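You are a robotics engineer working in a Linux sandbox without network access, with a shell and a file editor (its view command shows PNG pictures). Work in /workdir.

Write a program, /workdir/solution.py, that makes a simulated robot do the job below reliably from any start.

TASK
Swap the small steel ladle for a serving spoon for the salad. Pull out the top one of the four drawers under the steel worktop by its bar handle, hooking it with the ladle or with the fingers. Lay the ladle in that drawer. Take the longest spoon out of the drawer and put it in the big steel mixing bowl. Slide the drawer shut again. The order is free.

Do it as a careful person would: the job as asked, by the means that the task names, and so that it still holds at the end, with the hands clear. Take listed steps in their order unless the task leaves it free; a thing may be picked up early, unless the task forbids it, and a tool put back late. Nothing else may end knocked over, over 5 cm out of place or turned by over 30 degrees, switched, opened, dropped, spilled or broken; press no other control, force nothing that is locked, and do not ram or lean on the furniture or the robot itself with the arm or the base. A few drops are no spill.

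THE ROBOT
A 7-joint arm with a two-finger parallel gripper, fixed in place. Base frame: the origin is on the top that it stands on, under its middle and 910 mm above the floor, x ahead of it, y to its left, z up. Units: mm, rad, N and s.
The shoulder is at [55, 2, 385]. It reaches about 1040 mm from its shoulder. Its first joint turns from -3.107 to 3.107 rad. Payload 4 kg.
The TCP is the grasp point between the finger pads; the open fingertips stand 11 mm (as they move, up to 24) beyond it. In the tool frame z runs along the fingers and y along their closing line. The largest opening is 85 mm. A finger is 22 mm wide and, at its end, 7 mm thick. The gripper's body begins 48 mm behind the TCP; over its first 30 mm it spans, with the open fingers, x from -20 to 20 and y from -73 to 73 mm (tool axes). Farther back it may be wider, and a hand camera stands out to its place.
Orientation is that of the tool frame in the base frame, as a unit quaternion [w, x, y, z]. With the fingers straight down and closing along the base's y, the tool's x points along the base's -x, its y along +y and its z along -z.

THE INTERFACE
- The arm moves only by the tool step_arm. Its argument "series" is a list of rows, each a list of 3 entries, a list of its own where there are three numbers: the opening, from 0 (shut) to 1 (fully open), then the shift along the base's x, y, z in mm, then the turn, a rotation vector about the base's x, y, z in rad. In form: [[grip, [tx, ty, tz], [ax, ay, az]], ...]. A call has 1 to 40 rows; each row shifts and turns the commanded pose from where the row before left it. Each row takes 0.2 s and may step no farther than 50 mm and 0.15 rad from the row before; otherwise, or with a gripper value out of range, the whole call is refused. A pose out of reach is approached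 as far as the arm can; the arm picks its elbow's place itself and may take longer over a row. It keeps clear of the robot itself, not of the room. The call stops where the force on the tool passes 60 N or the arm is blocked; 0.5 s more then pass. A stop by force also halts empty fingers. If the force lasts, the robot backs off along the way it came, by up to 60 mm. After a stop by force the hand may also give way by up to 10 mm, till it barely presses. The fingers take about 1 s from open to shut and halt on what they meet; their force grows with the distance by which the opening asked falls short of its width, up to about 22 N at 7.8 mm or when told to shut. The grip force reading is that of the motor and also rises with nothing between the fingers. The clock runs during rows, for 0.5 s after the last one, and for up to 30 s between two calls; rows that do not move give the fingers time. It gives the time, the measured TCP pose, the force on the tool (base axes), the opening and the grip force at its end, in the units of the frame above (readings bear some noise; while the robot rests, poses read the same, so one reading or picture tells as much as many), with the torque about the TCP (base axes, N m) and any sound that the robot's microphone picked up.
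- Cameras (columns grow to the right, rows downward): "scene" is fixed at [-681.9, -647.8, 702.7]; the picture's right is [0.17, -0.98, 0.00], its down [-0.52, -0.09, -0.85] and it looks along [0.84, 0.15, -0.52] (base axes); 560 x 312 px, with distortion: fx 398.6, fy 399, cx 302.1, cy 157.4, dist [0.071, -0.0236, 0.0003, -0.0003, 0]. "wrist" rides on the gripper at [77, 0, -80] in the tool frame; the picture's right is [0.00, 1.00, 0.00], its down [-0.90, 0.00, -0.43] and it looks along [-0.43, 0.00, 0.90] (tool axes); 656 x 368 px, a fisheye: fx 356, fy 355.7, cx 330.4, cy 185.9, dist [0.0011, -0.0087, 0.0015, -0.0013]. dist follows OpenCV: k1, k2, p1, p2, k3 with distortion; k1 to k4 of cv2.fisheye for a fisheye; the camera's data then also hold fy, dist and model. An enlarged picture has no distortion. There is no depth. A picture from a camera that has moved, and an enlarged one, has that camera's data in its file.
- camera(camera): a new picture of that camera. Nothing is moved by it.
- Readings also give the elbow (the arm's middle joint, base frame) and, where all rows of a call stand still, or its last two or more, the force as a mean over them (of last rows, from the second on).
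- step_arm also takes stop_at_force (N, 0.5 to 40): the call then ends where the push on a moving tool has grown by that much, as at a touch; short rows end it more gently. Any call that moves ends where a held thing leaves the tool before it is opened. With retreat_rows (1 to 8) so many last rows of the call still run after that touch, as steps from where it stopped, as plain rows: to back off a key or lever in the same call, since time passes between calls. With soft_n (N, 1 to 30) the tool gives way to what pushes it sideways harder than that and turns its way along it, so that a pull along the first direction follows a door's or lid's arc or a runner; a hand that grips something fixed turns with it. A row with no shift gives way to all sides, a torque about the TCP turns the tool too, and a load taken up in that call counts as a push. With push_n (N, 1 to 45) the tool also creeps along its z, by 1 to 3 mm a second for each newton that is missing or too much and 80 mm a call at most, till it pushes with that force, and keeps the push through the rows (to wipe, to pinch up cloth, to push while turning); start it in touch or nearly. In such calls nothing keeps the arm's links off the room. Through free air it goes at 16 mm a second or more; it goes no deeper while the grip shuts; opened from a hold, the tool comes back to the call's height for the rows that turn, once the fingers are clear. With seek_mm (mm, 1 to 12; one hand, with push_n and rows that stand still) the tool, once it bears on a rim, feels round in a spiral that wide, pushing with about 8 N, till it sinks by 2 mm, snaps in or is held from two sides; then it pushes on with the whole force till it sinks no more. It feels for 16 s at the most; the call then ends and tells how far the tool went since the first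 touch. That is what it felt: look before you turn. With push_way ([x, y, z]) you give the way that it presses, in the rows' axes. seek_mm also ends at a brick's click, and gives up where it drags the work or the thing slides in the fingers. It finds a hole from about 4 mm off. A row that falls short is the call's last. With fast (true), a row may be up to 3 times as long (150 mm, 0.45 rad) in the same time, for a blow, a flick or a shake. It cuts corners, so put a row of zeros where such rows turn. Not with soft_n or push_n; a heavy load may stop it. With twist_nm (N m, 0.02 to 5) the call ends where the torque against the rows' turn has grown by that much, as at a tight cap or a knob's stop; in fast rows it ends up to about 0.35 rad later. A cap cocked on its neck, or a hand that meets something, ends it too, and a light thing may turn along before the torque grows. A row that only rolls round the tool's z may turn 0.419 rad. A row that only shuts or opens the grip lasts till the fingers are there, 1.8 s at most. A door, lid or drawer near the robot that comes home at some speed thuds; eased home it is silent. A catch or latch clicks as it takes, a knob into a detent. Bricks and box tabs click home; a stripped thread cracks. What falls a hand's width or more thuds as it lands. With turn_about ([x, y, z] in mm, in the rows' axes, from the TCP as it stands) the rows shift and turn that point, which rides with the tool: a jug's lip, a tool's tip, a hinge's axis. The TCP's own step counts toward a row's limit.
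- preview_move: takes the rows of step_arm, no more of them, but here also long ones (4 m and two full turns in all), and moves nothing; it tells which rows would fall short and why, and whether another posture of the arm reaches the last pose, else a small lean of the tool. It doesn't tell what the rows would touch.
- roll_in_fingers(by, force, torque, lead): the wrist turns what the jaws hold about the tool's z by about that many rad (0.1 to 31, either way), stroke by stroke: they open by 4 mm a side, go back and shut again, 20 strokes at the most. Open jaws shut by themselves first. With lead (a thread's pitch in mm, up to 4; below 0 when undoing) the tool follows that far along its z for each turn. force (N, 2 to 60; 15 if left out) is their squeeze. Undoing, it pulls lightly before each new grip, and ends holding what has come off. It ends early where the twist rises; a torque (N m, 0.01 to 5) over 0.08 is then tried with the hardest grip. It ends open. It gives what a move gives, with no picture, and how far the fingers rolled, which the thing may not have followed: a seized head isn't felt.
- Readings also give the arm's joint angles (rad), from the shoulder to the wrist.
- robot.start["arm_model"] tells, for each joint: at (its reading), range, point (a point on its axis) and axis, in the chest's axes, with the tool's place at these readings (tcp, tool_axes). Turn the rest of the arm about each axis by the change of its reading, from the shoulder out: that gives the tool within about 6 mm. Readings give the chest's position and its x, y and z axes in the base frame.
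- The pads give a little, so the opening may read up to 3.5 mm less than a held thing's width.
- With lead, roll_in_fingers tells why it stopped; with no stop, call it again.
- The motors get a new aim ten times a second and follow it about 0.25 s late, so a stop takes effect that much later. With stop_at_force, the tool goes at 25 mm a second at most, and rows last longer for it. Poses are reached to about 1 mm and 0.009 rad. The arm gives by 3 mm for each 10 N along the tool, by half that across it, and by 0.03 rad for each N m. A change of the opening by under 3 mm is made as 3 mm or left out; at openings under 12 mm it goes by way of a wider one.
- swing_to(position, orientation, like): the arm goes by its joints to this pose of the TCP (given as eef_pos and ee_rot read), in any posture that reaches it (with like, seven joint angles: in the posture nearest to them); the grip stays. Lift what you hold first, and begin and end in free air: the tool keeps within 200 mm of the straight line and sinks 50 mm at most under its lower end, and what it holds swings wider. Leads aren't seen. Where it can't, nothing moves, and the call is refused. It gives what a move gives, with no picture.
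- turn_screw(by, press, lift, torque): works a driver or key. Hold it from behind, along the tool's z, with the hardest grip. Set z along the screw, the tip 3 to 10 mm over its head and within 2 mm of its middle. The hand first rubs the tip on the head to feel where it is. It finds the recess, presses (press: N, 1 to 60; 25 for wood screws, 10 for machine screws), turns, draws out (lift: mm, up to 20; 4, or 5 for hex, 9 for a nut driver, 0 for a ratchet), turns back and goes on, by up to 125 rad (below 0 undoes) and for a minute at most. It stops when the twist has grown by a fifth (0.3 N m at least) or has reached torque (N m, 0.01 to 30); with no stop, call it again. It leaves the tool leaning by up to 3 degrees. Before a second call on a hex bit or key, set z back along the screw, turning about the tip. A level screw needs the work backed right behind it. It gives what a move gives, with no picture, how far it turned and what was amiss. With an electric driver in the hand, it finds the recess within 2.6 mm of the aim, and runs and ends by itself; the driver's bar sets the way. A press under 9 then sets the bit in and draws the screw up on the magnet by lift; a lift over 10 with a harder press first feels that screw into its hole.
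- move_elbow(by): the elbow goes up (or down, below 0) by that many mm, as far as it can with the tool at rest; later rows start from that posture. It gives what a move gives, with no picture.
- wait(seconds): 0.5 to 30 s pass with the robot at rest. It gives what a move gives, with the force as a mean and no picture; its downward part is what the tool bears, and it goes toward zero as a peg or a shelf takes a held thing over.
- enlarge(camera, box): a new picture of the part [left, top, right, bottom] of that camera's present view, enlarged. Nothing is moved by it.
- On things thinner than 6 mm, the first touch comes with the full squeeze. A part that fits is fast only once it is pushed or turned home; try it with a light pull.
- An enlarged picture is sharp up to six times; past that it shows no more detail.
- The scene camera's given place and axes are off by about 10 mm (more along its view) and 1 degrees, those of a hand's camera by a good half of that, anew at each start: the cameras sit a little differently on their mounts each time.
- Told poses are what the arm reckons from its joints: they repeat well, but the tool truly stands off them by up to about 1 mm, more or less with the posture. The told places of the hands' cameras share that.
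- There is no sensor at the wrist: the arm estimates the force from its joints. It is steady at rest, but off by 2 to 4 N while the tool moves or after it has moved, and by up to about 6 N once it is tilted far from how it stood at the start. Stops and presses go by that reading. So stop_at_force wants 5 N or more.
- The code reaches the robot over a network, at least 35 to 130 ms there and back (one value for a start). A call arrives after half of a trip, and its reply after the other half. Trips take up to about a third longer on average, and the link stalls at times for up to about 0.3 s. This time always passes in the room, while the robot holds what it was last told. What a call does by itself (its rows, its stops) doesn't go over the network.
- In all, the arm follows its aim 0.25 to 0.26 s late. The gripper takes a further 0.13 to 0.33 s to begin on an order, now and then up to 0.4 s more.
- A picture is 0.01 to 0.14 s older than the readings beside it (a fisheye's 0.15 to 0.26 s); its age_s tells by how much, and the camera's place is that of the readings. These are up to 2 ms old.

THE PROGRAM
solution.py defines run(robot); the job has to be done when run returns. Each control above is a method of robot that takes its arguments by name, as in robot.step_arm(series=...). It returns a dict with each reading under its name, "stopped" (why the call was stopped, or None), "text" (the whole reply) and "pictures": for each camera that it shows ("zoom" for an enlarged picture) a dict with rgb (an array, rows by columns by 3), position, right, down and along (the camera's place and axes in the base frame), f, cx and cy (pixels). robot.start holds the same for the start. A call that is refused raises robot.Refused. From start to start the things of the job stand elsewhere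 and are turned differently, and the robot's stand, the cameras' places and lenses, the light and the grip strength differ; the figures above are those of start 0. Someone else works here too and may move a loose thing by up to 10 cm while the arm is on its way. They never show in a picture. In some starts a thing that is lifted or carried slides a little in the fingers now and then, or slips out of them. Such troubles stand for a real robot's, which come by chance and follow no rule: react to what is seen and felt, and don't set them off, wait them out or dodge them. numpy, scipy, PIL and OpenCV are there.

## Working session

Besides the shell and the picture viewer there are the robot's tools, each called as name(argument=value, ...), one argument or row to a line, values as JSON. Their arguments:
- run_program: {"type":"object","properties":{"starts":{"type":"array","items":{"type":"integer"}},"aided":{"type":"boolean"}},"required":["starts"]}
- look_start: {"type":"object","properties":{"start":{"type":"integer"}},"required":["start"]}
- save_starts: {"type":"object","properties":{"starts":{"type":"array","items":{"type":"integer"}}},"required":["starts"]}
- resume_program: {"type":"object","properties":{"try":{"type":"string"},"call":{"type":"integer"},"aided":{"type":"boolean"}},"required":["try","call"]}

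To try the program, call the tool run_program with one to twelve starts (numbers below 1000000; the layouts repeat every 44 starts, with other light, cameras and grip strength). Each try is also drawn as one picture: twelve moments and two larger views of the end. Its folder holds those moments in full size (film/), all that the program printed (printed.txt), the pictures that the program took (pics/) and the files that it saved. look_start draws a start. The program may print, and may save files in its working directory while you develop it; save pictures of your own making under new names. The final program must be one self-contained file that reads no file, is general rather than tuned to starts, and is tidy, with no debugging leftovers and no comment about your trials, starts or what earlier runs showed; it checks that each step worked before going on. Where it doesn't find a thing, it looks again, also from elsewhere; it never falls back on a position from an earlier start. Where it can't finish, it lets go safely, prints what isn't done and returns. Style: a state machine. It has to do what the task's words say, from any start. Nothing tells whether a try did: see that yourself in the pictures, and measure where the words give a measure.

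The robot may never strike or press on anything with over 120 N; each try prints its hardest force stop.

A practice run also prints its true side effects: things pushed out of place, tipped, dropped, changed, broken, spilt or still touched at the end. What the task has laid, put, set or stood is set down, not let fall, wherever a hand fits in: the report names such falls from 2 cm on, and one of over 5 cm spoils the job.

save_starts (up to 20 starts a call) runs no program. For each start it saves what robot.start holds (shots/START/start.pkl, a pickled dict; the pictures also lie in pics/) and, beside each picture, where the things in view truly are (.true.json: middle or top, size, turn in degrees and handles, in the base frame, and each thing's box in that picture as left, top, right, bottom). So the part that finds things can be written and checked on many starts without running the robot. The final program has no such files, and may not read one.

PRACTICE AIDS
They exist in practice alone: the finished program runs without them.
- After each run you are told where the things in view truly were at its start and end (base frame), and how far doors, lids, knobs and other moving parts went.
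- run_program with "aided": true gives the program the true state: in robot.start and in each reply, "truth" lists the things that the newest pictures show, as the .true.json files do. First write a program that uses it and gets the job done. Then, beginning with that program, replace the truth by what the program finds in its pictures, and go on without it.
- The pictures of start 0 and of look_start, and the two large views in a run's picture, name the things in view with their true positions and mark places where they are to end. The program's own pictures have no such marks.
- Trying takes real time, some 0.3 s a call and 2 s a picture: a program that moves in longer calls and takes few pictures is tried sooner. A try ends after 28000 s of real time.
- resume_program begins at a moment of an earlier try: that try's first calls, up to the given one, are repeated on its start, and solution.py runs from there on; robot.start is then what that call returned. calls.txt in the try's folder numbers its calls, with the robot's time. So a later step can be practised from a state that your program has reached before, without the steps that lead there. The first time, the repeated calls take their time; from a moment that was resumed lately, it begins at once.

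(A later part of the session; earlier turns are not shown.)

```bash
cd /workdir && sed -n 1270,1757p solution.py
```

```text
class Job:
    """The state machine. Each state is a method that checks its own result and returns the next state."""

    def __init__(self, robot):
        self.robot = robot
        self.arm = Arm(robot)
        self.room = Room(self.arm)
        self.mount = np.zeros(6)
        self.tries = collections.Counter()      # how often each state ran into trouble
        self.fumbles = collections.Counter()    # how often in a row the fingers got no hold of each utensil
        self.pictures = []          # the newest round of pictures
        self.missed = None          # the shape that the last search did not find
        self.side = None            # on which side of the robot, along the counter, the job lies
        self.aim = np.inf           # the ends of the utensil that the fingers last went for
        self.release = None         # the tool pose at which to let go of a held thing
        self.way_back = []          # tool poses that take a held thing back to where it lay
        self.ladle_laid = False
        self.drawer_shut = True

    def run(self):
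        state = State.SURVEY
        while state is not State.DONE:
            try:
                state = getattr(self, state.name.lower())()
            except (Trouble, self.robot.Refused) as trouble:
                print(f"{state.name}: {trouble}")
                self.get_clear()
                self.tries[state] += 1
                state = ON_TROUBLE[state][self.tries[state] >= MAX_TRIES]
        undone = [words for words, done in (("the longest spoon is not in the bowl", self.room.spoon_in_bowl),
                                            ("the ladle is not in the drawer", self.ladle_laid),
                                            ("the drawer is not shut", self.drawer_shut)) if not done]
        print("Not done: " + "; ".join(undone) + "." if undone else "Done.")

    # ------------------------------------------------------------ moving

    def go(self, p, R):
        """Rises as far as need be, goes across and comes down. The way across is planned anew once raised."""
        arm = self.arm
        for _ in range(4):
            route = plan_route(arm, self.room, p, R, arm.held)
            if route is None:
                break
            if arm.miss(route[0], arm.R) < 8:
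                arm.travel(route[1], R)
                arm.line(p, R)
                return
            arm.line(route[0])
        raise OutOfReach("no way there is clear")

    def approach(self, p, R, slow, force=8.0):
        """The last stretch to a pose, slowly and ready for a touch; how far short of it the tool stays."""
        self.arm.line(p + slow, R, step=25)
        self.arm.follow([(p, R)], step=5, stop_at_force=force)
        return float(np.linalg.norm(self.arm.p - p))

    def back_off(self, distance):
        self.arm.line(self.arm.p - distance * self.arm.R[:, 2], step=25)

    def let_go(self, opening):
        """Lets go of the held thing, draws the hand back, and gives where the thing was left."""
        thing, self.arm.held = self.arm.held.carried(self.arm.p, self.arm.R), None
        self.arm.set_opening(opening)
        self.back_off(110)
        self.arm.set_opening(FULL_OPENING)
        return thing

    def get_clear(self):
        """After trouble: takes a held thing back to where it lay, and draws the empty hand away."""
        arm, failures = self.arm, (Trouble, self.robot.Refused)
        with contextlib.suppress(*failures):
            if arm.held is not None:
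                self.go(*self.way_back[0])
                arm.follow(self.way_back[1:-1], step=20)
                self.approach(*self.way_back[-1], self.way_back[-2][0] - self.way_back[-1][0])
                self.let_go(PICK_OPENING)
                return
        with contextlib.suppress(*failures):
            if arm.held is not None:
                arm.follow([(arm.p + (FLOOR - arm.p[2]) * UP, arm.R)], step=5, stop_at_force=8)
        arm.held = None
        with contextlib.suppress(*failures):
            if arm.grip == 0 and arm.opening > EMPTY:
                arm.set_opening(HANDLE_OPENING)
            if self.room.frame is not None and arm.p[2] < 200:
                self.back_off(90)
        with contextlib.suppress(*failures):
            if arm.p[2] < 60:
                arm.line(arm.p + 60 * UP)
            arm.set_opening(FULL_OPENING)

    # ------------------------------------------------------------ looking

    def snap(self, wide):
        """What the hand camera shows once the arm has come to rest: all of it, or its middle square enlarged."""
        self.arm.note(self.robot.wait(seconds=0.5))
        if wide:
            return self.robot.camera(camera="wrist")["pictures"]["wrist"]
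        height, width = self.robot.start["pictures"]["wrist"]["rgb"].shape[:2]
        box = [(width - height) // 2, 0, (width + height) // 2, height]
        return self.robot.enlarge(camera="wrist", box=box)["pictures"]["zoom"]

    def picture(self, wide=False):
        picture, held = Picture(self.snap(wide), self.mount, self.arm.opening), self.arm.held
        if held is not None:
            picture.hide(held.at(held.shape.head))
        return picture

    def look(self, views):
        """Pictures of the views that are in reach."""
        self.pictures, frame = [], self.room.frame
        for view in views:
            pose = plan_view(self.arm, self.room, frame.at(*view.place), view.distance, view.slant * frame.y - UP)
            if pose is not None:
                with contextlib.suppress(OutOfReach):
                    self.go(*pose)
                    self.pictures.append(self.picture(view.wide))
        return self.pictures

    def search(self, find, *rounds):
        """Takes the views of one round after another till find gives something for a round's pictures; else None."""
        found = (find(pictures) for pictures in map(self.look, rounds) if pictures)
        return next((result for result in found if result is not None), None)

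    def worktop_views(self):
        """Rounds of views that cover more and more of the worktop."""
        return ([View((x * self.side, 170, 0), 500) for x in (-190, 190)],
                [View((x * self.side, 140, 0), 420, 0.35) for x in (130, -130)],
                [View((x * self.side, 200, 0), 480) for x in (-430, 430)])

    def drawer_views(self):
        """Rounds of views of the open drawer: from above, then slanting in under the worktop."""
        middle = (FRONT_WALL - self.room.pulled + EDGE) / 2
        return ([View((x * self.side, middle, FLOOR), 460) for x in (-110, 110)],
                [View((0, EDGE - 50, FLOOR), 480, 0.6)],
                [View((x * self.side, EDGE, FLOOR), 400, 0.9) for x in (-130, 130)])

    def inspect(self, thing):
        """Looks from close by at where a utensil is thought to lie; gives it as it is seen, and how well it shows."""
        room, height = self.room, thing.ground()
        for _ in range(2):
            x, y, _ = room.frame.local(thing.ends().mean(axis=0))
            hidden = room.frame.local(thing.at(thing.shape.points))[:, 1].max() - EDGE + 25 if height == FLOOR else 0
            slant = max(hidden, 0) / 110 + 0.1 * (sum(self.tries.values()) % 3)
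            views = ([View((x, y, height), 360, slant + more)] for more in (0, 0.25, 0.5))
            seen, quality = self.search(lambda pictures: find_lying(thing.shape, pictures, room, height, thing),
                                        *views) or (None, 0.0)
            if quality < MAYBE or np.linalg.norm(seen.origin - thing.origin) < 40:
                break
            thing = seen
        return seen, quality

    def confirm(self, thing, quality):
        """Inspects a utensil that is believed in this much; the belief stands if it is seen to lie just so."""
        seen, close = self.inspect(thing)
        agrees = close > MAYBE and np.abs(seen.ends() - thing.ends()).max() < 18
        return seen, max(close, quality) if agrees else close

    def seek(self, shape, rounds, expected=None):
        """A lying utensil, checked from close by: the first that surely shows, else the likeliest; or None.

        Once a search has missed it, it may show less well.
        """
        best = (None, LIKELY - 0.05 * (self.missed is shape))
        if expected is not None:
            best = highest([best, self.inspect(expected)])
        for views in rounds:
            if best[1] > SURE:
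                break
            thing, quality = find_lying(shape, self.look(views), self.room, views[0].place[2])
            if quality > MAYBE:
                best = highest([best, self.confirm(thing, quality)])
        self.missed = shape if best[0] is None else None
        return best[0]

    def seek_bowl(self):
        room = self.room
        rounds = [] if room.bowl is None else [[View(room.frame.local(room.bowl.top), 400)]]
        bowl = self.search(lambda pictures: find_bowl(pictures, room), *rounds, *self.worktop_views())
        if bowl is None:
            raise Trouble("the mixing bowl is not to be seen")
        room.bowl = bowl

    def seek_spoon_in_bowl(self):
        """Looks into the bowl and notes whether the spoon is in it."""
        def find(pictures):
            room.bowl = find_bowl(pictures, room) or room.bowl
            return find_in_bowl(pictures[0], room)

        room = self.room
        place = room.frame.local(room.bowl.top)
        room.spoon_in_bowl = self.search(find, [View(place, 400)], [View(place, 350, 0.3)])
        return room.spoon_in_bowl

    def measure_pull(self):
        """How far the drawer is out. What the arm reckons is finer than a picture, so it stands if that agrees."""
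        room = self.room
        views = ((room.pulled, 0.35 if room.pulled < 60 else 0.1), (room.pulled, 0.7), (100, 0.4), (330, 0.2))
        seen = self.search(lambda pictures: find_pull(pictures[0], room.frame),
                           *([View((0, -out, BAR_HEIGHT), 340, slant)] for out, slant in views))
        if seen is None:
            raise Trouble("the drawer's handle is not to be seen")
        if abs(seen - room.pulled) > 7:
            room.pulled = max(seen, 0.0)
        return room.pulled

    # ------------------------------------------------------------ picking up and putting down

    def plan_take(self, thing, height, plan_release):
        """A grasp of a utensil, the poses that lift it to this height, and the pose at which to let it go; or None.

        After a fumble the fingers go for another part of the handle, and lower.
        """
        fumbles = self.fumbles[thing.shape]
        favourite = thing.shape.grips[fumbles % 2]
        grips = [(u, 0.4 * abs(u - favourite) + 300 * crowding(self.pictures, thing, u)) for u in thing.shape.grips]
        for p, R in itertools.islice(grasps(self.arm, self.room, thing, grips, 1.5 - 0.7 * min(fumbles, 3)), 100):
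            held = thing.in_tool(p, R)
            lift = plan_lift(self.arm, self.room, held, p, R, height)
            release = lift and plan_release(thing, held)
            if release:
                return p, R, lift, release
        return None

    def draw_near(self, thing):
        """Draws a utensil from under the worktop, or from too far off, and gives about where it is then."""
        arm, planners = self.arm, (plan_draw, plan_rake) if thing.ground() == FLOOR else (plan_fetch,)
        drag = next(filter(None, (planner(arm, self.room, thing) for planner in planners)), None)
        if drag is None:
            raise Trouble(f"the {thing.shape.name} is out of reach")
        arm.set_opening(drag.opening)
        self.go(drag.p + drag.away, drag.R)
        if self.approach(drag.p, drag.R, 50 * unit(drag.away), force=6) > 10:
            raise Trouble("the fingers met something on their way down")
        arm.set_opening(0)
        arm.follow([(arm.p + drag.shift, drag.last_R)], step=4, stop_at_force=12)
        drawn = arm.p - drag.p
        arm.set_opening(drag.opening)
        arm.line(arm.p + 5 * UP + 0.2 * drag.away)
        arm.line(arm.p + 0.7 * drag.away, step=25)
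        arm.set_opening(FULL_OPENING)
        return Utensil(thing.shape, thing.origin + drawn * [1, 1, 0], thing.axes)

    def take(self, thing, height, plan_release):
        """Takes a utensil by its handle and lifts it to this height.

        A look before the fingers shut checks that it still lies there, unless it was just found there a second time.
        """
        arm, name = self.arm, thing.shape.name
        plan = self.plan_take(thing, height, plan_release)
        for _ in range(4):
            if plan is None:
                thing, quality = self.inspect(self.draw_near(thing))
                if quality < LIKELY:
                    raise Trouble(f"the {name} is no longer to be seen")
                plan = self.plan_take(thing, height, plan_release)
        if plan is None:
            raise Trouble(f"no grasp of the {name} is in reach")
        p, R, lift, self.release = plan
        self.go(p - HOVER * R[:, 2], R)
        self.fumbles[thing.shape] += 1
        self.close_in(p, R)
        seen_again, self.aim = np.abs(thing.ends() - self.aim).max() < 10, thing.ends()
        if not seen_again and not handle_shows(self.picture(wide=True), thing):
            raise Trouble(f"the {name} does not lie between the fingers as planned")
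        if not EMPTY < arm.set_opening(0) < 22:
            raise Trouble(f"the fingers did not shut on the {name}'s handle")
        arm.held, self.way_back = thing.in_tool(p, R), lift[::-1] + [(p, R)]
        for poses, step in ((lift[:1], 8), (lift[1:], 25)):
            if not arm.follow(poses, step):
                raise Trouble(f"the {name} does not come free")
            self.fumbles[thing.shape] = 0

    def close_in(self, p, R):
        """Brings the fingers down round a handle; a leaning hand narrows them on the way to keep them off the top."""
        slow = -60 * R[:, 2]
        for opening in CLOSING_STEPS:
            back = max(lowest_point(p, R, CLOSING_STEPS[-1]) - lowest_point(p, R, opening), 0) / -R[2, 2]
            self.arm.set_opening(opening)
            if self.approach(p - back * R[:, 2], R, slow + back * R[:, 2]) > 6:
                raise Trouble("the fingers met something on their way down")
            if back < 1:
                return
            slow = self.arm.p - p

    def lower_spoon(self, p, R, watch):
        """Lowers the spoon stretch by stretch while the bowl shows in its place; True if it may be let go then."""
        def stayed():
            return not watch or bowl_shows(self.picture(wide=True), self.room)

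        for height in (110, 75, 40, 0):
            if not stayed():
                return False
            if not self.arm.follow([(p + height * UP, R)], step=5, stop_at_force=8):
                break
        return np.linalg.norm(self.arm.p - p) < 40 and stayed()

    # ------------------------------------------------------------ states

    def survey(self):
        """Looks down from high up where the scene camera points, for the hand camera's mount and the top's edge."""
        arm, start, room = self.arm, self.robot.start["pictures"], self.room
        scene = start["scene"]
        aim = scene["position"] - scene["along"] * scene["position"][2] / scene["along"][2]
        attempt = self.tries[State.SURVEY] + self.tries[State.FIND_DRAWER]
        bearing = np.arctan2(aim[1], aim[0]) + 0.15 * attempt * (-1) ** attempt
        shots = []
        for out in (heading(bearing + offset) for offset in (-0.3, 0.3, 0.0)):
            pose = camera_pose(arm.shoulder * [1, 1, 0] + 430 * out + 530 * UP, -UP, out)
            (arm.travel if room.frame is None else self.go)(*pose)
            shots.append(self.snap(wide=True))
        mount = find_mount([Picture(shot, self.mount, None) for shot in shots + [start["wrist"]]])
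        eye, p, R = Picture(shots[-1], mount, None).eye, arm.p, arm.R
        for spin in (turn(out, 0.65 * np.sign(arm.joints[0])), turn(UP, 1.5)):
            arm.travel(eye + spin @ (p - eye), spin @ R)
            shots.append(self.snap(wide=True))
        *downwards, aside, spun = (Picture(shot, mount, arm.opening) for shot in shots)
        self.mount = find_turn(downwards[-1], spun, aside, mount)
        for picture in downwards + [spun]:
            picture.set_mount(self.mount)
        room.frame = find_edge(downwards + [spun])
        if room.frame is None:
            raise Trouble("the worktop's edge is not to be seen")
        self.side = np.sign(np.dot(aim, room.frame.x))
        return State.FIND_DRAWER

    def find_drawer(self):
        """Looks along the front under the worktop for the stack of four drawers."""
        room = self.room
        along = self.search(lambda pictures: find_drawers(pictures[0], room.frame),
                            *([View((x * self.side, 0, -160), 430, 1.0, wide=True)] for x in (560, 750, 350)))
        if along is None:
            raise Trouble("the drawers are not to be seen")
        room.frame = Frame(room.frame.at(along, 0, 0), room.frame.y)
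        return State.FIND_THINGS

    def find_things(self):
        """Looks over the worktop, sets the frame right by its edge, and finds the bowl and the ladle."""
        room, pictures = self.room, self.look(self.worktop_views()[0])
        if pictures:
            room.frame = fit_edge(pictures, room.frame)
            room.bowl = find_bowl(pictures, room)
        if room.bowl is None:
            self.seek_bowl()
        ladle, quality = find_lying(LADLE, pictures, room, 0.0)
        room.ladle = ladle if quality > SURE else self.seek(LADLE, self.worktop_views())
        if room.ladle is None:
            raise Trouble("the ladle is not to be seen")
        return State.UNLATCH

    def unlatch(self):
        """Takes the bar between the fingers and pulls the drawer off its catch, far enough to hook it from above."""
        arm, room = self.arm, self.room
        if self.measure_pull() > UNLATCHED - 15:
            return State.DRAW_OUT
        moves = HandleMoves(arm, room)
        angles = moves.pinch_angles(UNLATCHED)
        p, R = moves.pinch(*angles, room.pulled)
        self.go(p - 100 * R[:, 2], R)
        arm.set_opening(HANDLE_OPENING)
        if self.approach(p, R, -35 * R[:, 2], force=12) > 6 or not 7 < arm.set_opening(0) < 16:
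            raise Trouble("the fingers did not get round the bar")
        self.drawer_shut = False
        off_catch = moves.pinch(*angles, min(room.pulled + 50, UNLATCHED))
        if arm.follow([off_catch], step=3):
            arm.follow([moves.pinch(*angles, UNLATCHED)], step=12, start=off_catch)
        room.pulled += np.dot(p - arm.p, room.frame.y)
        arm.set_opening(HANDLE_OPENING)
        self.back_off(70)
        arm.set_opening(FULL_OPENING)
        if self.measure_pull() < UNLATCHED - 15:
            raise Trouble("the drawer did not follow the hand")
        return State.DRAW_OUT

    def draw_out(self):
        """Hooks the shut fingers behind the bar and draws the drawer out as far as the arm can push it back from."""
        arm, room = self.arm, self.room
        moves = HandleMoves(arm, room)
        goal = moves.longest_pull()
        if self.tries[State.DRAW_OUT] and self.measure_pull() > goal - 25:
            return State.TAKE_SPOON
        p, R = moves.hook(room.pulled, gap=4)
        arm.set_opening(0)
        self.go(p - 80 * R[:, 2], R)
        if self.approach(p, R, -40 * R[:, 2], force=10) > 6:
            raise Trouble("the fingers did not get behind the bar")
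        path = [moves.hook(pulled) for pulled in np.linspace(room.pulled + 15, goal - 20, 5)]
        if arm.follow(path, step=14):
            arm.follow([moves.hook(goal - 3)], step=5, stop_at_force=12, start=path[-1])
        room.pulled += np.dot(p - arm.p, room.frame.y)
        arm.follow([(arm.p + 2 * room.frame.y, arm.R)])
        self.back_off(110)
        arm.set_opening(FULL_OPENING)
        if self.measure_pull() < goal - 25:
            raise Trouble("the drawer did not come all the way")
        return State.TAKE_SPOON

    def take_spoon(self):
        """Looks where the bowl is by now and that it is empty, then takes the spoon from wherever it lies."""
        arm, room = self.arm, self.room
        if self.seek_spoon_in_bowl():
            return State.TAKE_LADLE
        spoon = self.seek(SPOON, self.drawer_views() + self.worktop_views())
        if spoon is None:
            raise Trouble("the longest spoon is not to be seen")
        self.take(spoon, 170, lambda _, held: plan_lean(arm, room, held))
        return State.PUT_SPOON

    def put_spoon(self):
        """Leans the spoon in the bowl, watching the bowl unless a look from afar has just shown that it stayed."""
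        arm, room, moved = self.arm, self.room, np.inf
        for _ in range(4):
            pose = plan_lean(arm, room, arm.held)
            if pose is None:
                raise Trouble("the bowl is out of reach with this hold of the spoon")
            p, R = pose
            self.go(p + 150 * UP, R)
            if self.lower_spoon(p, R, watch=moved > 6):
                break
            arm.line(p + 150 * UP, R, step=15)
            before = room.bowl
            self.seek_bowl()
            moved = np.linalg.norm(room.bowl.top - before.top)
        else:
            raise Trouble("the spoon does not go into the bowl")
        room.spoon_in_bowl = self.let_go(30)
        if not self.seek_spoon_in_bowl():
            raise Trouble("the spoon is not to be seen in the bowl")
        return State.TAKE_LADLE

    def take_ladle(self):
        """Maps the free part of the drawer's floor, then takes the ladle from wherever it lies."""
        room = self.room
        from_above, *slanting = self.drawer_views()
        floor_map = self.search(lambda pictures: FloorMap(pictures, room), from_above)
        if floor_map is None:
            raise Trouble("the drawer's floor is not to be seen")
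        room.first_floor_map = room.first_floor_map or floor_map
        ladle = self.seek(LADLE, (from_above, *self.worktop_views(), *slanting), room.ladle)
        if ladle is None:
            raise Trouble("the ladle is not to be seen")
        room.ladle, self.ladle_laid = ladle, ladle.ground() == FLOOR
        self.take(ladle, 110, lambda thing, held: plan_lay(self.arm, room, thing, held, floor_map))
        self.ladle_laid = False
        return State.LAY_LADLE

    def lay_ladle(self):
        p, R = self.release
        self.go(p + (130 - p[2]) * UP, R)
        self.approach(p, R, 35 * UP)
        _, quality = self.confirm(self.let_go(PICK_OPENING), SURE)
        if quality < LIKELY and self.seek(LADLE, self.drawer_views()) is None:
            raise Trouble("the ladle is not to be seen in the drawer")
        self.ladle_laid = True
        return State.SHUT_DRAWER

    def shut_drawer(self):
        """Pushes on the bar with the shut fingers, and eases the drawer home till its catch clicks."""
        arm, room = self.arm, self.room
        if self.drawer_shut:
            return State.WITHDRAW
        moves, force = HandleMoves(arm, room), min(25 + 8 * self.tries[State.SHUT_DRAWER], 40)
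        lean = moves.push_lean(self.measure_pull()) or 0.7
        p, R = moves.push(lean, room.pulled, gap=9)
        arm.set_opening(0)
        self.go(p - 100 * R[:, 2], R)
        if self.approach(p, R, -40 * R[:, 2], force=10) > 6:
            raise Trouble("the fingers did not get in front of the bar")
        path = [moves.push(lean, pulled) for pulled in np.linspace(room.pulled + 9, min(room.pulled + 9, 25), 6)]
        if arm.follow(path, step=14):
            arm.follow([moves.push(lean, -25)], step=4, stop_at_force=force, start=path[-1])
        pressed_home = arm.clicked or force == 40
        room.pulled = max(room.pulled + 7 + np.dot(p - arm.p, room.frame.y), 0.0)
        arm.line(arm.p - 15 * room.frame.y - 80 * arm.R[:, 2], step=25)
        arm.set_opening(FULL_OPENING)
        if self.measure_pull() > SHUT or not pressed_home:
            raise Trouble("the drawer is not home")
        self.drawer_shut = True
        return State.WITHDRAW

    def withdraw(self):
        """Ends high over the bowl, with a last look that the spoon is still in it."""
        self.seek_spoon_in_bowl()
        return State.DONE


def run(robot):
    Job(robot).run()
```

```bash
cd /workdir && cat dev/mcs.py; cat /tmp/b.py; cat dev/edit.py
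```

```text
"""mcs.py part n: is there a plan for the spoon, with noise, at each layout's real poses?"""
exec(open('/workdir/dev/lib.py').read()); exec(open('/workdir/dev/p_job.py').read())
part,n=int(sys.argv[1]),int(sys.argv[2]); only=eval(sys.argv[3]) if len(sys.argv)>3 else range(44)
f='/workdir/dev/spoons.pkl'
if not os.path.exists(f):
    D=collections.defaultdict(list)
    for d in sorted(glob.glob('/workdir/runs/*/finds.pkl')):
        try:
            R=Run(os.path.basename(os.path.dirname(d)))
            e=next(e for e in R.finds if e['name']=='find_lying' and e['state']=='take_spoon' and first(R.unpack(e['true'])) is not None)
            th=first(R.unpack(e['true'])); room=R.args(e)[2]; pl,b,_=th.rest(); q=R.F.local(pl)
            D[R.start%44].append((q[0],q[1]+e['T']['top drawer']['now'],np.degrees(b-np.arctan2(R.F.x[1],R.F.x[0]))%360,e['T']['top drawer']['now']))
        except Exception as x: pass
    pickle.dump(dict(D),open(f,'wb'))
    for i in sorted(D): print(i,np.round(D[i]).astype(int).tolist())
    sys.exit()
D=pickle.load(open(f,'rb'))
def moved_bowl(rng,B,arm,room):
    if not os.environ.get('MOVE'): return Bowl(B.foot[:2]+rng.normal(size=2)*3)
    while True:
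        b=Bowl(B.foot+rng.uniform(60,100)*heading(rng.uniform(0,6.3)))
        if 80<room.frame.local(b.foot)[1]<330 and np.hypot(*(b.foot-arm.shoulder)[:2])>190: return b
for i in [j for j in only if j in D][part::2]:
    arm,room=layout(i); F=room.frame; rng=np.random.default_rng(i); B=room.bowl; full=HandleMoves(arm,room).longest_pull(); out=[]
    job=Job.__new__(Job); job.arm,job.room,job.fumbles,job.pictures=arm,room,collections.Counter(),[]
    t=time.time()
    for k in range(n):
        X,Y,yaw,pull=D[i][-1-k%len(D[i])]; room.pulled=min(full,pull)+rng.uniform(-8,2); room.bowl=moved_bowl(rng,B,arm,room)
        th=Utensil.lying(SPOON,F.at(X+rng.normal()*4,Y-room.pulled+rng.normal()*7,FLOOR),np.arctan2(F.x[1],F.x[0])+np.radians(yaw+rng.normal()*2))
        log=''
        for _ in range(5):
            plan=job.plan_take(th,170,lambda _,held:plan_lean(arm,room,held))
            if plan is not None: break
            e=plan_draw(arm,room,th)
            if e: log+='d'; th=Utensil(SPOON,th.origin+e.shift*[1,1,0],th.axes); continue
            e=plan_rake(arm,room,th)
            if not e: break
            log+='r'; kk=np.linalg.norm(th.ends()-e[0],axis=1).argmax(); piv=th.ends()[kk]*[1,1,0]; a=(e[0]-piv)[:2]; b=a+e[3][:2]*.73; ang=np.arctan2(b[1],b[0])-np.arctan2(a[1],a[0])
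            th=Utensil(th.shape,piv+turn(UP,ang)@(th.origin-piv),turn(UP,ang)@th.axes)
        if plan is None: out.append(log+f'FAIL r{np.hypot(*(room.bowl.foot-arm.shoulder)[:2]):.0f} y{F.local(room.bowl.foot)[1]:.0f}')
        else:
            z=plan[1][:,2]@th.axes; out.append(log+f"{int(((plan[0]+12*plan[1][:,2]-th.origin)@th.axes)[0])}/{int(np.degrees(np.arcsin(abs(z[1]))))}")
    print(i,out,round((time.time()-t)/n),flush=True)
exec(open('/workdir/dev/lib.py').read()); exec(open('/workdir/dev/p_job.py').read())
D=pickle.load(open('/workdir/dev/spoons.pkl','rb'))
for i,angs in ((38,(None,0,45,135)),(25,(None,45,180))):
    arm,room=layout(i); F=room.frame; B=room.bowl; X,Y,yaw,pull=D[i][-1]; room.pulled=pull
    th=Utensil.lying(SPOON,F.at(X,Y-pull,FLOOR),np.arctan2(F.x[1],F.x[0])+np.radians(yaw))
    p,R=next(grasps(arm,room,th,[(12,0)],1.5)); held=th.in_tool(p,R); print(i,'shoulder',F.local(arm.shoulder).round(),held.axes.round(2).tolist(),arm.limits.round(2).tolist())
    for a in angs:
        room.bowl=B if a is None else Bowl(B.foot+90*heading(np.radians(a))); o=room.bowl.foot-arm.shoulder; b0=np.arctan2(o[1],o[0]); s=''
        for b in np.radians(np.arange(-180,180,10)):
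            goal=room.bowl.holding(leaning_spoon(.67,0),b0+b); p,R=held.tool_pose(goal); end=goal.ends()[0]
            if not arm.spans(p,R,4): c='s'
            elif arm.posture(p,R,4) is None: c='j'
            elif F.local(end)[1]>370: c='d'
            elif np.hypot(*(end-arm.shoulder)[:2])<140: c='n'
            elif not arm.reaches((p+160*UP,R),(p,R),spare=4): c='u'
            elif not arm.reaches((p,R),(p-110*R[:,2],R),spare=4): c='b'
            elif not all(room.clearance(p-k*R[:,2],R,30)>10 for k in(0,50,110)): c='c'
            else: c='+'
            s+=c
        print(F.local(room.bowl.foot).round(),round(np.hypot(*o[:2])),s)
import re
def sub(path,old,new,count=1):
    s=open(path).read(); assert s.count(old)>=1,(path,old[:60]); open(path,'w').write(s.replace(old,new) if count==0 else s.replace(old,new,count))
def repl_def(path,name,new,indent=''):
    """replace a top-level def/class (or a method with indent) by new text"""
    s=open(path).read()
    m=re.search(rf'^({indent}@[^\n]*\n)*{indent}(def|class) {name}\b.*?(?=^\n{{{2 if not indent else 1},}}{indent}\S|^\n\n\S|\Z)',s,re.S|re.M); assert m,name
    new=new.strip('\n')+'\n' if new.strip() else ''
    rest=s[m.end():]
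    if not new: rest=rest.lstrip('\n')
    open(path,'w').write(s[:m.start()]+new+rest)
S,P,J,M=(f'/workdir/dev/p_{n}.py' for n in('see','plan','job','motion'))
```

run_program(
  starts=[1035,1036,1037,1038,1039,1040,1041,1042,1043,1044,1045,1046],
)

```text
start 1035: the program ran to its end; ended at 354 s after 176 calls; force stops 0; side effects: none; picture: runs/046_start1035/film.png
truly, at the start (base frame, mm): top drawer middle [479.0, -370.0, -131.0], slid to 0.0 (shut 0.0, open 475.0); sauce ladle middle [495.0, -519.0, 30.0], turned -141.0 degrees; steel mixing bowl middle [310.0, -173.0, 63.0], turned -146.0 degrees; toaster oven door middle [381.0, 25.0, 143.0], turned to -0.0 degrees (shut 0.0, open 88.0); toaster oven temperature dial middle [526.0, -141.0, 192.0], turned to 0.0 degrees (shut 0.0, open 270.0)
truly, at the end (base frame, mm): top drawer middle [479.0, -370.0, -131.0], slid to 0.0 (shut 0.0, open 475.0); serving spoon middle [298.0, -110.0, 86.0], turned -77.0 degrees; steel mixing bowl middle [310.0, -173.0, 63.0], turned -146.0 degrees; toaster oven temperature dial middle [526.0, -141.0, 192.0], turned to 0.0 degrees (shut 0.0, open 270.0); toaster oven door middle [381.0, 25.0, 143.0], turned to -0.0 degrees (shut 0.0, open 88.0); toaster oven timer dial middle [526.0, -141.0, 94.0], turned to 0.0 degrees (shut 0.0, open 270.0)
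truly, parts that move: top drawer slides from 0 (shut) to 475 (open) mm: 0 at the start, 0 to 381.1 on the way, 0 at the end; toaster oven door turns from 0 (shut) to 88 (open) degrees: -0 at the start, -0 to -0 on the way, -0 at the end; toaster oven temperature dial turns from 0 (shut) to 270 (open) degrees: 0 at the start, 0 to 0 on the way, 0 at the end; toaster oven timer dial turns from 0 (shut) to 270 (open) degrees: 0 at the start, 0 to 0 on the way, 0 at the end; second drawer slides from 0 (shut) to 475 (open) mm: 0 at the start, 0 to 0 on the way, 0 at the end; third drawer slides from 0 (shut) to 475 (open) mm: 0 at the start, 0 to 0 on the way, 0 at the end; induction hob heat dial turns from 210 (shut) to 0 (open) degrees: 210 at the start, 210 to 210 on the way, 210 at the end
Done.

start 1036: the program ran to its end; ended at 338 s after 171 calls; force stops 0; side effects: none; picture: runs/046_start1036/film.png
truly, at the start (base frame, mm): top drawer middle [549.0, 370.0, -131.0], slid to 0.0 (shut 0.0, open 475.0); sauce ladle middle [419.0, 303.0, 30.0], turned 46.0 degrees; steel mixing bowl middle [594.0, 588.0, 63.0], turned -48.0 degrees; toaster oven temperature dial middle [779.0, 323.0, 192.0], turned to 0.0 degrees (shut 0.0, open 270.0); turner middle [695.0, -200.0, 306.0], turned 135.0 degrees; honey bread middle [486.0, 63.0, 27.0]; foil sheet middle [491.0, 62.0, 18.0], its own corners [[487.0, 147.0, 19.0], [404.0, 61.0, 18.0], [489.0, -22.0, 19.0], [577.0, 64.0, 20.0]], 100% lying open; large plate middle [489.0, 66.0, 23.0], turned -135.0 degrees; chopping board middle [497.0, 77.0, 6.0], turned -135.0 degrees; whisk middle [621.0, -277.0, 322.0], turned 47.0 degrees; onion middle [733.0, 21.0, 43.0], turned -135.0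 degrees; toaster oven timer dial middle [779.0, 323.0, 94.0], turned to 0.0 degrees (shut 0.0, open 270.0)
truly, at the end (base frame, mm): top drawer middle [549.0, 370.0, -131.0], slid to 0.0 (shut 0.0, open 475.0); serving spoon middle [642.0, 621.0, 83.0], turned -158.0 degrees; steel mixing bowl middle [594.0, 588.0, 63.0], turned -49.0 degrees; toaster oven temperature dial middle [779.0, 323.0, 192.0], turned to 0.0 degrees (shut 0.0, open 270.0); toaster oven timer dial middle [779.0, 323.0, 94.0], turned to 0.0 degrees (shut 0.0, open 270.0)
truly, parts that move: top drawer slides from 0 (shut) to 475 (open) mm: 0 at the start, 0 to 397.3 on the way, 0 at the end; toaster oven temperature dial turns from 0 (shut) to 270 (open) degrees: 0 at the start, 0 to 0 on the way, 0 at the end; toaster oven timer dial turns from 0 (shut) to 270 (open) degrees: 0 at the start, 0 to 0 on the way, 0 at the end; toaster oven door turns from 0 (shut) to 88 (open) degrees: -0 at the start, -0 to -0 on the way, -0 at the end; second drawer slides from 0 (shut) to 475 (open) mm: 0 at the start, 0 to 0 on the way, 0 at the end; third drawer slides from 0 (shut) to 475 (open) mm: 0 at the start, 0 to 0 on the way, 0 at the end
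Done.

start 1037: the program ran to its end; ended at 345 s after 168 calls; force stops 0; side effects: none; picture: runs/046_start1037/film.png
truly, at the start (base frame, mm): top drawer middle [650.0, 127.0, -131.0], slid to 0.0 (shut 0.0, open 475.0); sauce ladle middle [864.0, -55.0, 30.0], turned 173.0 degrees; steel mixing bowl middle [309.0, 130.0, 63.0], turned -177.0 degrees; toaster oven temperature dial middle [522.0, 323.0, 192.0], turned to 0.0 degrees (shut 0.0, open 270.0); toaster oven timer dial middle [522.0, 323.0, 94.0], turned to 0.0 degrees (shut 0.0, open 270.0); toaster oven door middle [301.0, 337.0, 143.0], turned to -0.0 degrees (shut 0.0, open 88.0); tongs middle [600.0, 301.0, 15.0], turned 91.0 degrees
truly, at the end (base frame, mm): top drawer middle [650.0, 127.0, -131.0], slid to 0.0 (shut 0.0, open 475.0); serving spoon middle [256.0, 174.0, 87.0], turned -39.0 degrees; steel mixing bowl middle [309.0, 130.0, 63.0], turned -177.0 degrees; toaster oven door middle [301.0, 337.0, 143.0], turned to -0.0 degrees (shut 0.0, open 88.0); toaster oven temperature dial middle [522.0, 323.0, 192.0], turned to 0.0 degrees (shut 0.0, open 270.0)
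truly, parts that move: top drawer slides from 0 (shut) to 475 (open) mm: 0 at the start, 0 to 454.7 on the way, 0 at the end; toaster oven temperature dial turns from 0 (shut) to 270 (open) degrees: 0 at the start, 0 to 0 on the way, 0 at the end; toaster oven timer dial turns from 0 (shut) to 270 (open) degrees: 0 at the start, 0 to 0 on the way, 0 at the end; toaster oven door turns from 0 (shut) to 88 (open) degrees: -0 at the start, -0 to -0 on the way, -0 at the end; second drawer slides from 0 (shut) to 475 (open) mm: 0 at the start, 0 to 0 on the way, 0 at the end; third drawer slides from 0 (shut) to 475 (open) mm: 0 at the start, 0 to 0 on the way, 0 at the end; induction hob heat dial turns from 210 (shut) to 0 (open) degrees: 210 at the start, 210 to 210 on the way, 210 at the end
Done.

start 1038: the program ran to its end; ended at 408 s after 196 calls; force stops 0; side effects: none; picture: runs/046_start1038/film.png
truly, at the start (base frame, mm): top drawer middle [650.0, 127.0, -131.0], slid to 0.0 (shut 0.0, open 475.0); sauce ladle middle [756.0, 15.0, 30.0], turned -55.0 degrees; steel mixing bowl middle [325.0, 65.0, 63.0], turned -141.0 degrees
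truly, at the end (base frame, mm): top drawer middle [650.0, 127.0, -131.0], slid to 0.0 (shut 0.0, open 475.0); serving spoon middle [293.0, 121.0, 86.0], turned -59.0 degrees; steel mixing bowl middle [325.0, 65.0, 63.0], turned -141.0 degrees; toaster oven door middle [301.0, 337.0, 143.0], turned to -0.0 degrees (shut 0.0, open 88.0); toaster oven temperature dial middle [522.0, 323.0, 192.0], turned to 0.0 degrees (shut 0.0, open 270.0)
truly, parts that move: top drawer slides from 0 (shut) to 475 (open) mm: 0 at the start, 0 to 455.7 on the way, 0 at the end; toaster oven temperature dial turns from 0 (shut) to 270 (open) degrees: 0 at the start, 0 to 0 on the way, 0 at the end; toaster oven door turns from 0 (shut) to 88 (open) degrees: -0 at the start, -0 to -0 on the way, -0 at the end; toaster oven timer dial turns from 0 (shut) to 270 (open) degrees: 0 at the start, 0 to 0 on the way, 0 at the end; second drawer slides from 0 (shut) to 475 (open) mm: 0 at the start, 0 to 0 on the way, 0 at the end; third drawer slides from 0 (shut) to 475 (open) mm: 0 at the start, 0 to 0 on the way, 0 at the end; induction hob heat dial turns from 210 (shut) to 0 (open) degrees: 210 at the start, 210 to 210 on the way, 210 at the end
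TAKE_LADLE: the ladle does not lie between the fingers as planned
Done.

start 1039: the program ran to its end; ended at 353 s after 166 calls; force stops 0; side effects: none; picture: runs/046_start1039/film.png
truly, at the start (base frame, mm): top drawer middle [549.0, -370.0, -131.0], slid to 0.0 (shut 0.0, open 475.0); sauce ladle middle [609.0, -581.0, 30.0], turned 112.0 degrees; steel mixing bowl middle [327.0, -301.0, 63.0], turned -43.0 degrees; toaster oven temperature dial middle [597.0, -141.0, 192.0], turned to 0.0 degrees (shut 0.0, open 270.0)
truly, at the end (base frame, mm): top drawer middle [549.0, -370.0, -131.0], slid to 0.0 (shut 0.0, open 475.0); serving spoon middle [358.0, -246.0, 85.0], turned -121.0 degrees; steel mixing bowl middle [327.0, -301.0, 63.0], turned -43.0 degrees; toaster oven temperature dial middle [597.0, -141.0, 192.0], turned to 0.0 degrees (shut 0.0, open 270.0); toaster oven door middle [451.0, 25.0, 143.0], turned to -0.0 degrees (shut 0.0, open 88.0)
truly, parts that move: top drawer slides from 0 (shut) to 475 (open) mm: 0 at the start, 0 to 402.8 on the way, 0 at the end; toaster oven temperature dial turns from 0 (shut) to 270 (open) degrees: 0 at the start, 0 to 0 on the way, 0 at the end; toaster oven door turns from 0 (shut) to 88 (open) degrees: -0 at the start, -0 to -0 on the way, -0 at the end; toaster oven timer dial turns from 0 (shut) to 270 (open) degrees: 0 at the start, 0 to 0 on the way, 0 at the end; second drawer slides from 0 (shut) to 475 (open) mm: 0 at the start, 0 to 0 on the way, 0 at the end; third drawer slides from 0 (shut) to 475 (open) mm: 0 at the start, 0 to 0 on the way, 0 at the end
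Done.

start 1040: the program ran to its end; ended at 495 s after 241 calls; force stops 0; side effects: mixing bowl was pushed out of place; picture: runs/046_start1040/film.png
truly, at the start (base frame, mm): top drawer middle [-77.0, 600.0, -131.0], slid to 0.0 (shut 0.0, open 475.0); sauce ladle middle [24.0, 898.0, 30.0], turned -16.0 degrees; steel mixing bowl middle [51.0, 571.0, 63.0], turned -89.0 degrees
truly, at the end (base frame, mm): top drawer middle [-77.0, 600.0, -131.0], slid to 0.0 (shut 0.0, open 475.0); serving spoon middle [-53.0, 613.0, 83.0], turned 5.0 degrees; steel mixing bowl middle [3.0, 604.0, 63.0], turned -72.0 degrees; toaster oven temperature dial middle [-273.0, 471.0, 192.0], turned to 0.0 degrees (shut 0.0, open 270.0); toaster oven timer dial middle [-273.0, 471.0, 94.0], turned to 0.0 degrees (shut 0.0, open 270.0)
truly, parts that move: top drawer slides from 0 (shut) to 475 (open) mm: 0 at the start, 0 to 457.2 on the way, 0 at the end; toaster oven temperature dial turns from 0 (shut) to 270 (open) degrees: 0 at the start, 0 to 0 on the way, 0 at the end; toaster oven door turns from 0 (shut) to 88 (open) degrees: -0 at the start, -0 to -0 on the way, -0 at the end; toaster oven timer dial turns from 0 (shut) to 270 (open) degrees: 0 at the start, 0 to 0 on the way, 0 at the end; second drawer slides from 0 (shut) to 475 (open) mm: 0 at the start, 0 to 0 on the way, 0 at the end; third drawer slides from 0 (shut) to 475 (open) mm: 0 at the start, 0 to 0 on the way, 0 at the end
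TAKE_SPOON: the spoon has left the fingers
LAY_LADLE: the ladle has left the fingers
Done.

start 1041: the program ran to its end; ended at 440 s after 205 calls; force stops 0; side effects: none; picture: runs/046_start1041/film.png
truly, at the start (base frame, mm): top drawer middle [650.0, 127.0, -131.0], slid to 0.0 (shut 0.0, open 475.0); sauce ladle middle [965.0, 9.0, 30.0], turned -140.0 degrees; steel mixing bowl middle [520.0, 40.0, 63.0], turned 0.0 degrees
truly, at the end (base frame, mm): serving spoon middle [575.0, 28.0, 83.0], turned 161.0 degrees; steel mixing bowl middle [521.0, 41.0, 63.0], turned 0.0 degrees; toaster oven temperature dial middle [522.0, 323.0, 192.0], turned to 0.0 degrees (shut 0.0, open 270.0); toaster oven timer dial middle [522.0, 323.0, 94.0], turned to 0.0 degrees (shut 0.0, open 270.0); toaster oven door middle [301.0, 337.0, 143.0], turned to -0.0 degrees (shut 0.0, open 88.0)
truly, parts that move: top drawer slides from 0 (shut) to 475 (open) mm: 0 at the start, 0 to 454.4 on the way, -0 at the end; toaster oven temperature dial turns from 0 (shut) to 270 (open) degrees: 0 at the start, 0 to 0 on the way, 0 at the end; toaster oven door turns from 0 (shut) to 88 (open) degrees: -0 at the start, -0 to -0 on the way, -0 at the end; toaster oven timer dial turns from 0 (shut) to 270 (open) degrees: 0 at the start, 0 to 0 on the way, 0 at the end; second drawer slides from 0 (shut) to 475 (open) mm: 0 at the start, 0 to 0 on the way, 0 at the end; third drawer slides from 0 (shut) to 475 (open) mm: 0 at the start, 0 to 0 on the way, 0 at the end
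TAKE_LADLE: the ladle does not lie between the fingers as planned
Done.

start 1042: the program ran to its end; ended at 351 s after 170 calls; force stops 0; side effects: none; picture: runs/046_start1042/film.png
truly, at the start (base frame, mm): top drawer middle [229.0, 408.0, -131.0], slid to 0.0 (shut 0.0, open 475.0); sauce ladle middle [478.0, 498.0, 30.0], turned 87.0 degrees; steel mixing bowl middle [272.0, 276.0, 63.0], turned -140.0 degrees
truly, at the end (base frame, mm): top drawer middle [229.0, 408.0, -131.0], slid to -0.0 (shut 0.0, open 475.0); serving spoon middle [224.0, 311.0, 84.0], turned -23.0 degrees; steel mixing bowl middle [272.0, 278.0, 63.0], turned -140.0 degrees; toaster oven temperature dial middle [-1.0, 455.0, 192.0], turned to 0.0 degrees (shut 0.0, open 270.0); toaster oven timer dial middle [-1.0, 455.0, 94.0], turned to 0.0 degrees (shut 0.0, open 270.0)
truly, parts that move: top drawer slides from 0 (shut) to 475 (open) mm: 0 at the start, 0 to 466.8 on the way, -0 at the end; toaster oven temperature dial turns from 0 (shut) to 270 (open) degrees: 0 at the start, 0 to 0 on the way, 0 at the end; toaster oven door turns from 0 (shut) to 88 (open) degrees: -0 at the start, -0 to -0 on the way, -0 at the end; toaster oven timer dial turns from 0 (shut) to 270 (open) degrees: 0 at the start, 0 to 0 on the way, 0 at the end; second drawer slides from 0 (shut) to 475 (open) mm: 0 at the start, 0 to 0 on the way, 0 at the end; third drawer slides from 0 (shut) to 475 (open) mm: 0 at the start, 0 to 0 on the way, 0 at the end
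Done.

start 1043: the program ran to its end; ended at 339 s after 161 calls; force stops 0; side effects: none; picture: runs/046_start1043/film.png
truly, at the start (base frame, mm): top drawer middle [370.0, 549.0, -131.0], slid to 0.0 (shut 0.0, open 475.0); sauce ladle middle [608.0, 529.0, 30.0], turned -138.0 degrees; steel mixing bowl middle [339.0, 396.0, 63.0], turned 45.0 degrees; toaster oven temperature dial middle [141.0, 597.0, 192.0], turned to 0.0 degrees (shut 0.0, open 270.0)
truly, at the end (base frame, mm): top drawer middle [370.0, 549.0, -131.0], slid to -0.0 (shut 0.0, open 475.0); serving spoon middle [284.0, 425.0, 85.0], turned -31.0 degrees; steel mixing bowl middle [339.0, 396.0, 63.0], turned 45.0 degrees; toaster oven temperature dial middle [141.0, 597.0, 192.0], turned to 0.0 degrees (shut 0.0, open 270.0); toaster oven timer dial middle [141.0, 597.0, 94.0], turned to 0.0 degrees (shut 0.0, open 270.0); toaster oven door middle [-25.0, 451.0, 143.0], turned to -0.0 degrees (shut 0.0, open 88.0)
truly, parts that move: top drawer slides from 0 (shut) to 475 (open) mm: 0 at the start, 0 to 465.6 on the way, -0 at the end; toaster oven temperature dial turns from 0 (shut) to 270 (open) degrees: 0 at the start, 0 to 0 on the way, 0 at the end; toaster oven door turns from 0 (shut) to 88 (open) degrees: -0 at the start, -0 to -0 on the way, -0 at the end; toaster oven timer dial turns from 0 (shut) to 270 (open) degrees: 0 at the start, 0 to 0 on the way, 0 at the end; second drawer slides from 0 (shut) to 475 (open) mm: 0 at the start, 0 to 0 on the way, 0 at the end; third drawer slides from 0 (shut) to 475 (open) mm: 0 at the start, 0 to 0 on the way, 0 at the end
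Done.

start 1044: the program ran to its end; ended at 348 s after 161 calls; force stops 0; side effects: none; picture: runs/046_start1044/film.png
truly, at the start (base frame, mm): top drawer middle [585.0, -405.0, -131.0], slid to 0.0 (shut 0.0, open 475.0); sauce ladle middle [560.0, -595.0, 30.0], turned -109.0 degrees; steel mixing bowl middle [340.0, -289.0, 63.0], turned 35.0 degrees
truly, at the end (base frame, mm): top drawer middle [585.0, -405.0, -131.0], slid to 0.0 (shut 0.0, open 475.0); serving spoon middle [370.0, -237.0, 84.0], turned -119.0 degrees; steel mixing bowl middle [340.0, -289.0, 63.0], turned 35.0 degrees; toaster oven temperature dial middle [632.0, -176.0, 192.0], turned to 0.0 degrees (shut 0.0, open 270.0); toaster oven door middle [487.0, -10.0, 143.0], turned to -0.0 degrees (shut 0.0, open 88.0)
truly, parts that move: top drawer slides from 0 (shut) to 475 (open) mm: 0 at the start, 0 to 359.4 on the way, 0 at the end; toaster oven temperature dial turns from 0 (shut) to 270 (open) degrees: 0 at the start, 0 to 0 on the way, 0 at the end; toaster oven door turns from 0 (shut) to 88 (open) degrees: -0 at the start, -0 to -0 on the way, -0 at the end; toaster oven timer dial turns from 0 (shut) to 270 (open) degrees: 0 at the start, 0 to 0 on the way, 0 at the end; second drawer slides from 0 (shut) to 475 (open) mm: 0 at the start, 0 to 0 on the way, 0 at the end; third drawer slides from 0 (shut) to 475 (open) mm: 0 at the start, 0 to 0 on the way, 0 at the end; induction hob heat dial turns from 210 (shut) to 0 (open) degrees: 210 at the start, 210 to 210 on the way, 210 at the end
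Done.

start 1045: the program ran to its end; ended at 346 s after 167 calls; force stops 0; side effects: none; picture: runs/046_start1045/film.png
truly, at the start (base frame, mm): top drawer middle [299.0, 479.0, -131.0], slid to 0.0 (shut 0.0, open 475.0); sauce ladle middle [458.0, 584.0, 30.0], turned 61.0 degrees; steel mixing bowl middle [173.0, 225.0, 65.0], turned -144.0 degrees
truly, at the end (base frame, mm): top drawer middle [299.0, 478.0, -131.0], slid to 0.0 (shut 0.0, open 475.0); serving spoon middle [218.0, 187.0, 89.0], turned 131.0 degrees; steel mixing bowl middle [179.0, 236.0, 66.0], turned -146.0 degrees; toaster oven temperature dial middle [70.0, 526.0, 192.0], turned to 0.0 degrees (shut 0.0, open 270.0); toaster oven door middle [-96.0, 381.0, 143.0], turned to -0.0 degrees (shut 0.0, open 88.0)
truly, parts that move: top drawer slides from 0 (shut) to 475 (open) mm: 0 at the start, 0 to 465.1 on the way, 0 at the end; toaster oven temperature dial turns from 0 (shut) to 270 (open) degrees: 0 at the start, 0 to 0 on the way, 0 at the end; toaster oven door turns from 0 (shut) to 88 (open) degrees: -0 at the start, -0 to -0 on the way, -0 at the end; toaster oven timer dial turns from 0 (shut) to 270 (open) degrees: 0 at the start, 0 to 0 on the way, 0 at the end; second drawer slides from 0 (shut) to 475 (open) mm: 0 at the start, 0 to 0 on the way, 0 at the end; third drawer slides from 0 (shut) to 475 (open) mm: 0 at the start, 0 to 0 on the way, 0 at the end
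Done.

start 1046: the program ran to its end; ended at 345 s after 169 calls; force stops 0; side effects: none; picture: runs/046_start1046/film.png
truly, at the start (base frame, mm): top drawer middle [549.0, -370.0, -131.0], slid to 0.0 (shut 0.0, open 475.0); sauce ladle middle [593.0, -602.0, 30.0], turned 23.0 degrees; steel mixing bowl middle [333.0, -227.0, 63.0], turned 156.0 degrees; toaster oven temperature dial middle [597.0, -141.0, 192.0], turned to 0.0 degrees (shut 0.0, open 270.0); toaster oven timer dial middle [597.0, -141.0, 94.0], turned to 0.0 degrees (shut 0.0, open 270.0); toaster oven door middle [451.0, 25.0, 143.0], turned to -0.0 degrees (shut 0.0, open 88.0)
truly, at the end (base frame, mm): serving spoon middle [353.0, -167.0, 85.0], turned -108.0 degrees; steel mixing bowl middle [333.0, -227.0, 63.0], turned 156.0 degrees; toaster oven temperature dial middle [597.0, -141.0, 192.0], turned to 0.0 degrees (shut 0.0, open 270.0); toaster oven door middle [451.0, 25.0, 143.0], turned to -0.0 degrees (shut 0.0, open 88.0)
truly, parts that move: top drawer slides from 0 (shut) to 475 (open) mm: 0 at the start, 0 to 398.7 on the way, 0 at the end; toaster oven temperature dial turns from 0 (shut) to 270 (open) degrees: 0 at the start, 0 to 0 on the way, 0 at the end; toaster oven timer dial turns from 0 (shut) to 270 (open) degrees: 0 at the start, 0 to 0 on the way, 0 at the end; toaster oven door turns from 0 (shut) to 88 (open) degrees: -0 at the start, -0 to -0 on the way, -0 at the end; second drawer slides from 0 (shut) to 475 (open) mm: 0 at the start, 0 to 0 on the way, 0 at the end; third drawer slides from 0 (shut) to 475 (open) mm: 0 at the start, 0 to 0 on the way, 0 at the end; induction hob heat dial turns from 210 (shut) to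 0 (open) degrees: 210 at the start, 210 to 210 on the way, 210 at the end
Done.
```

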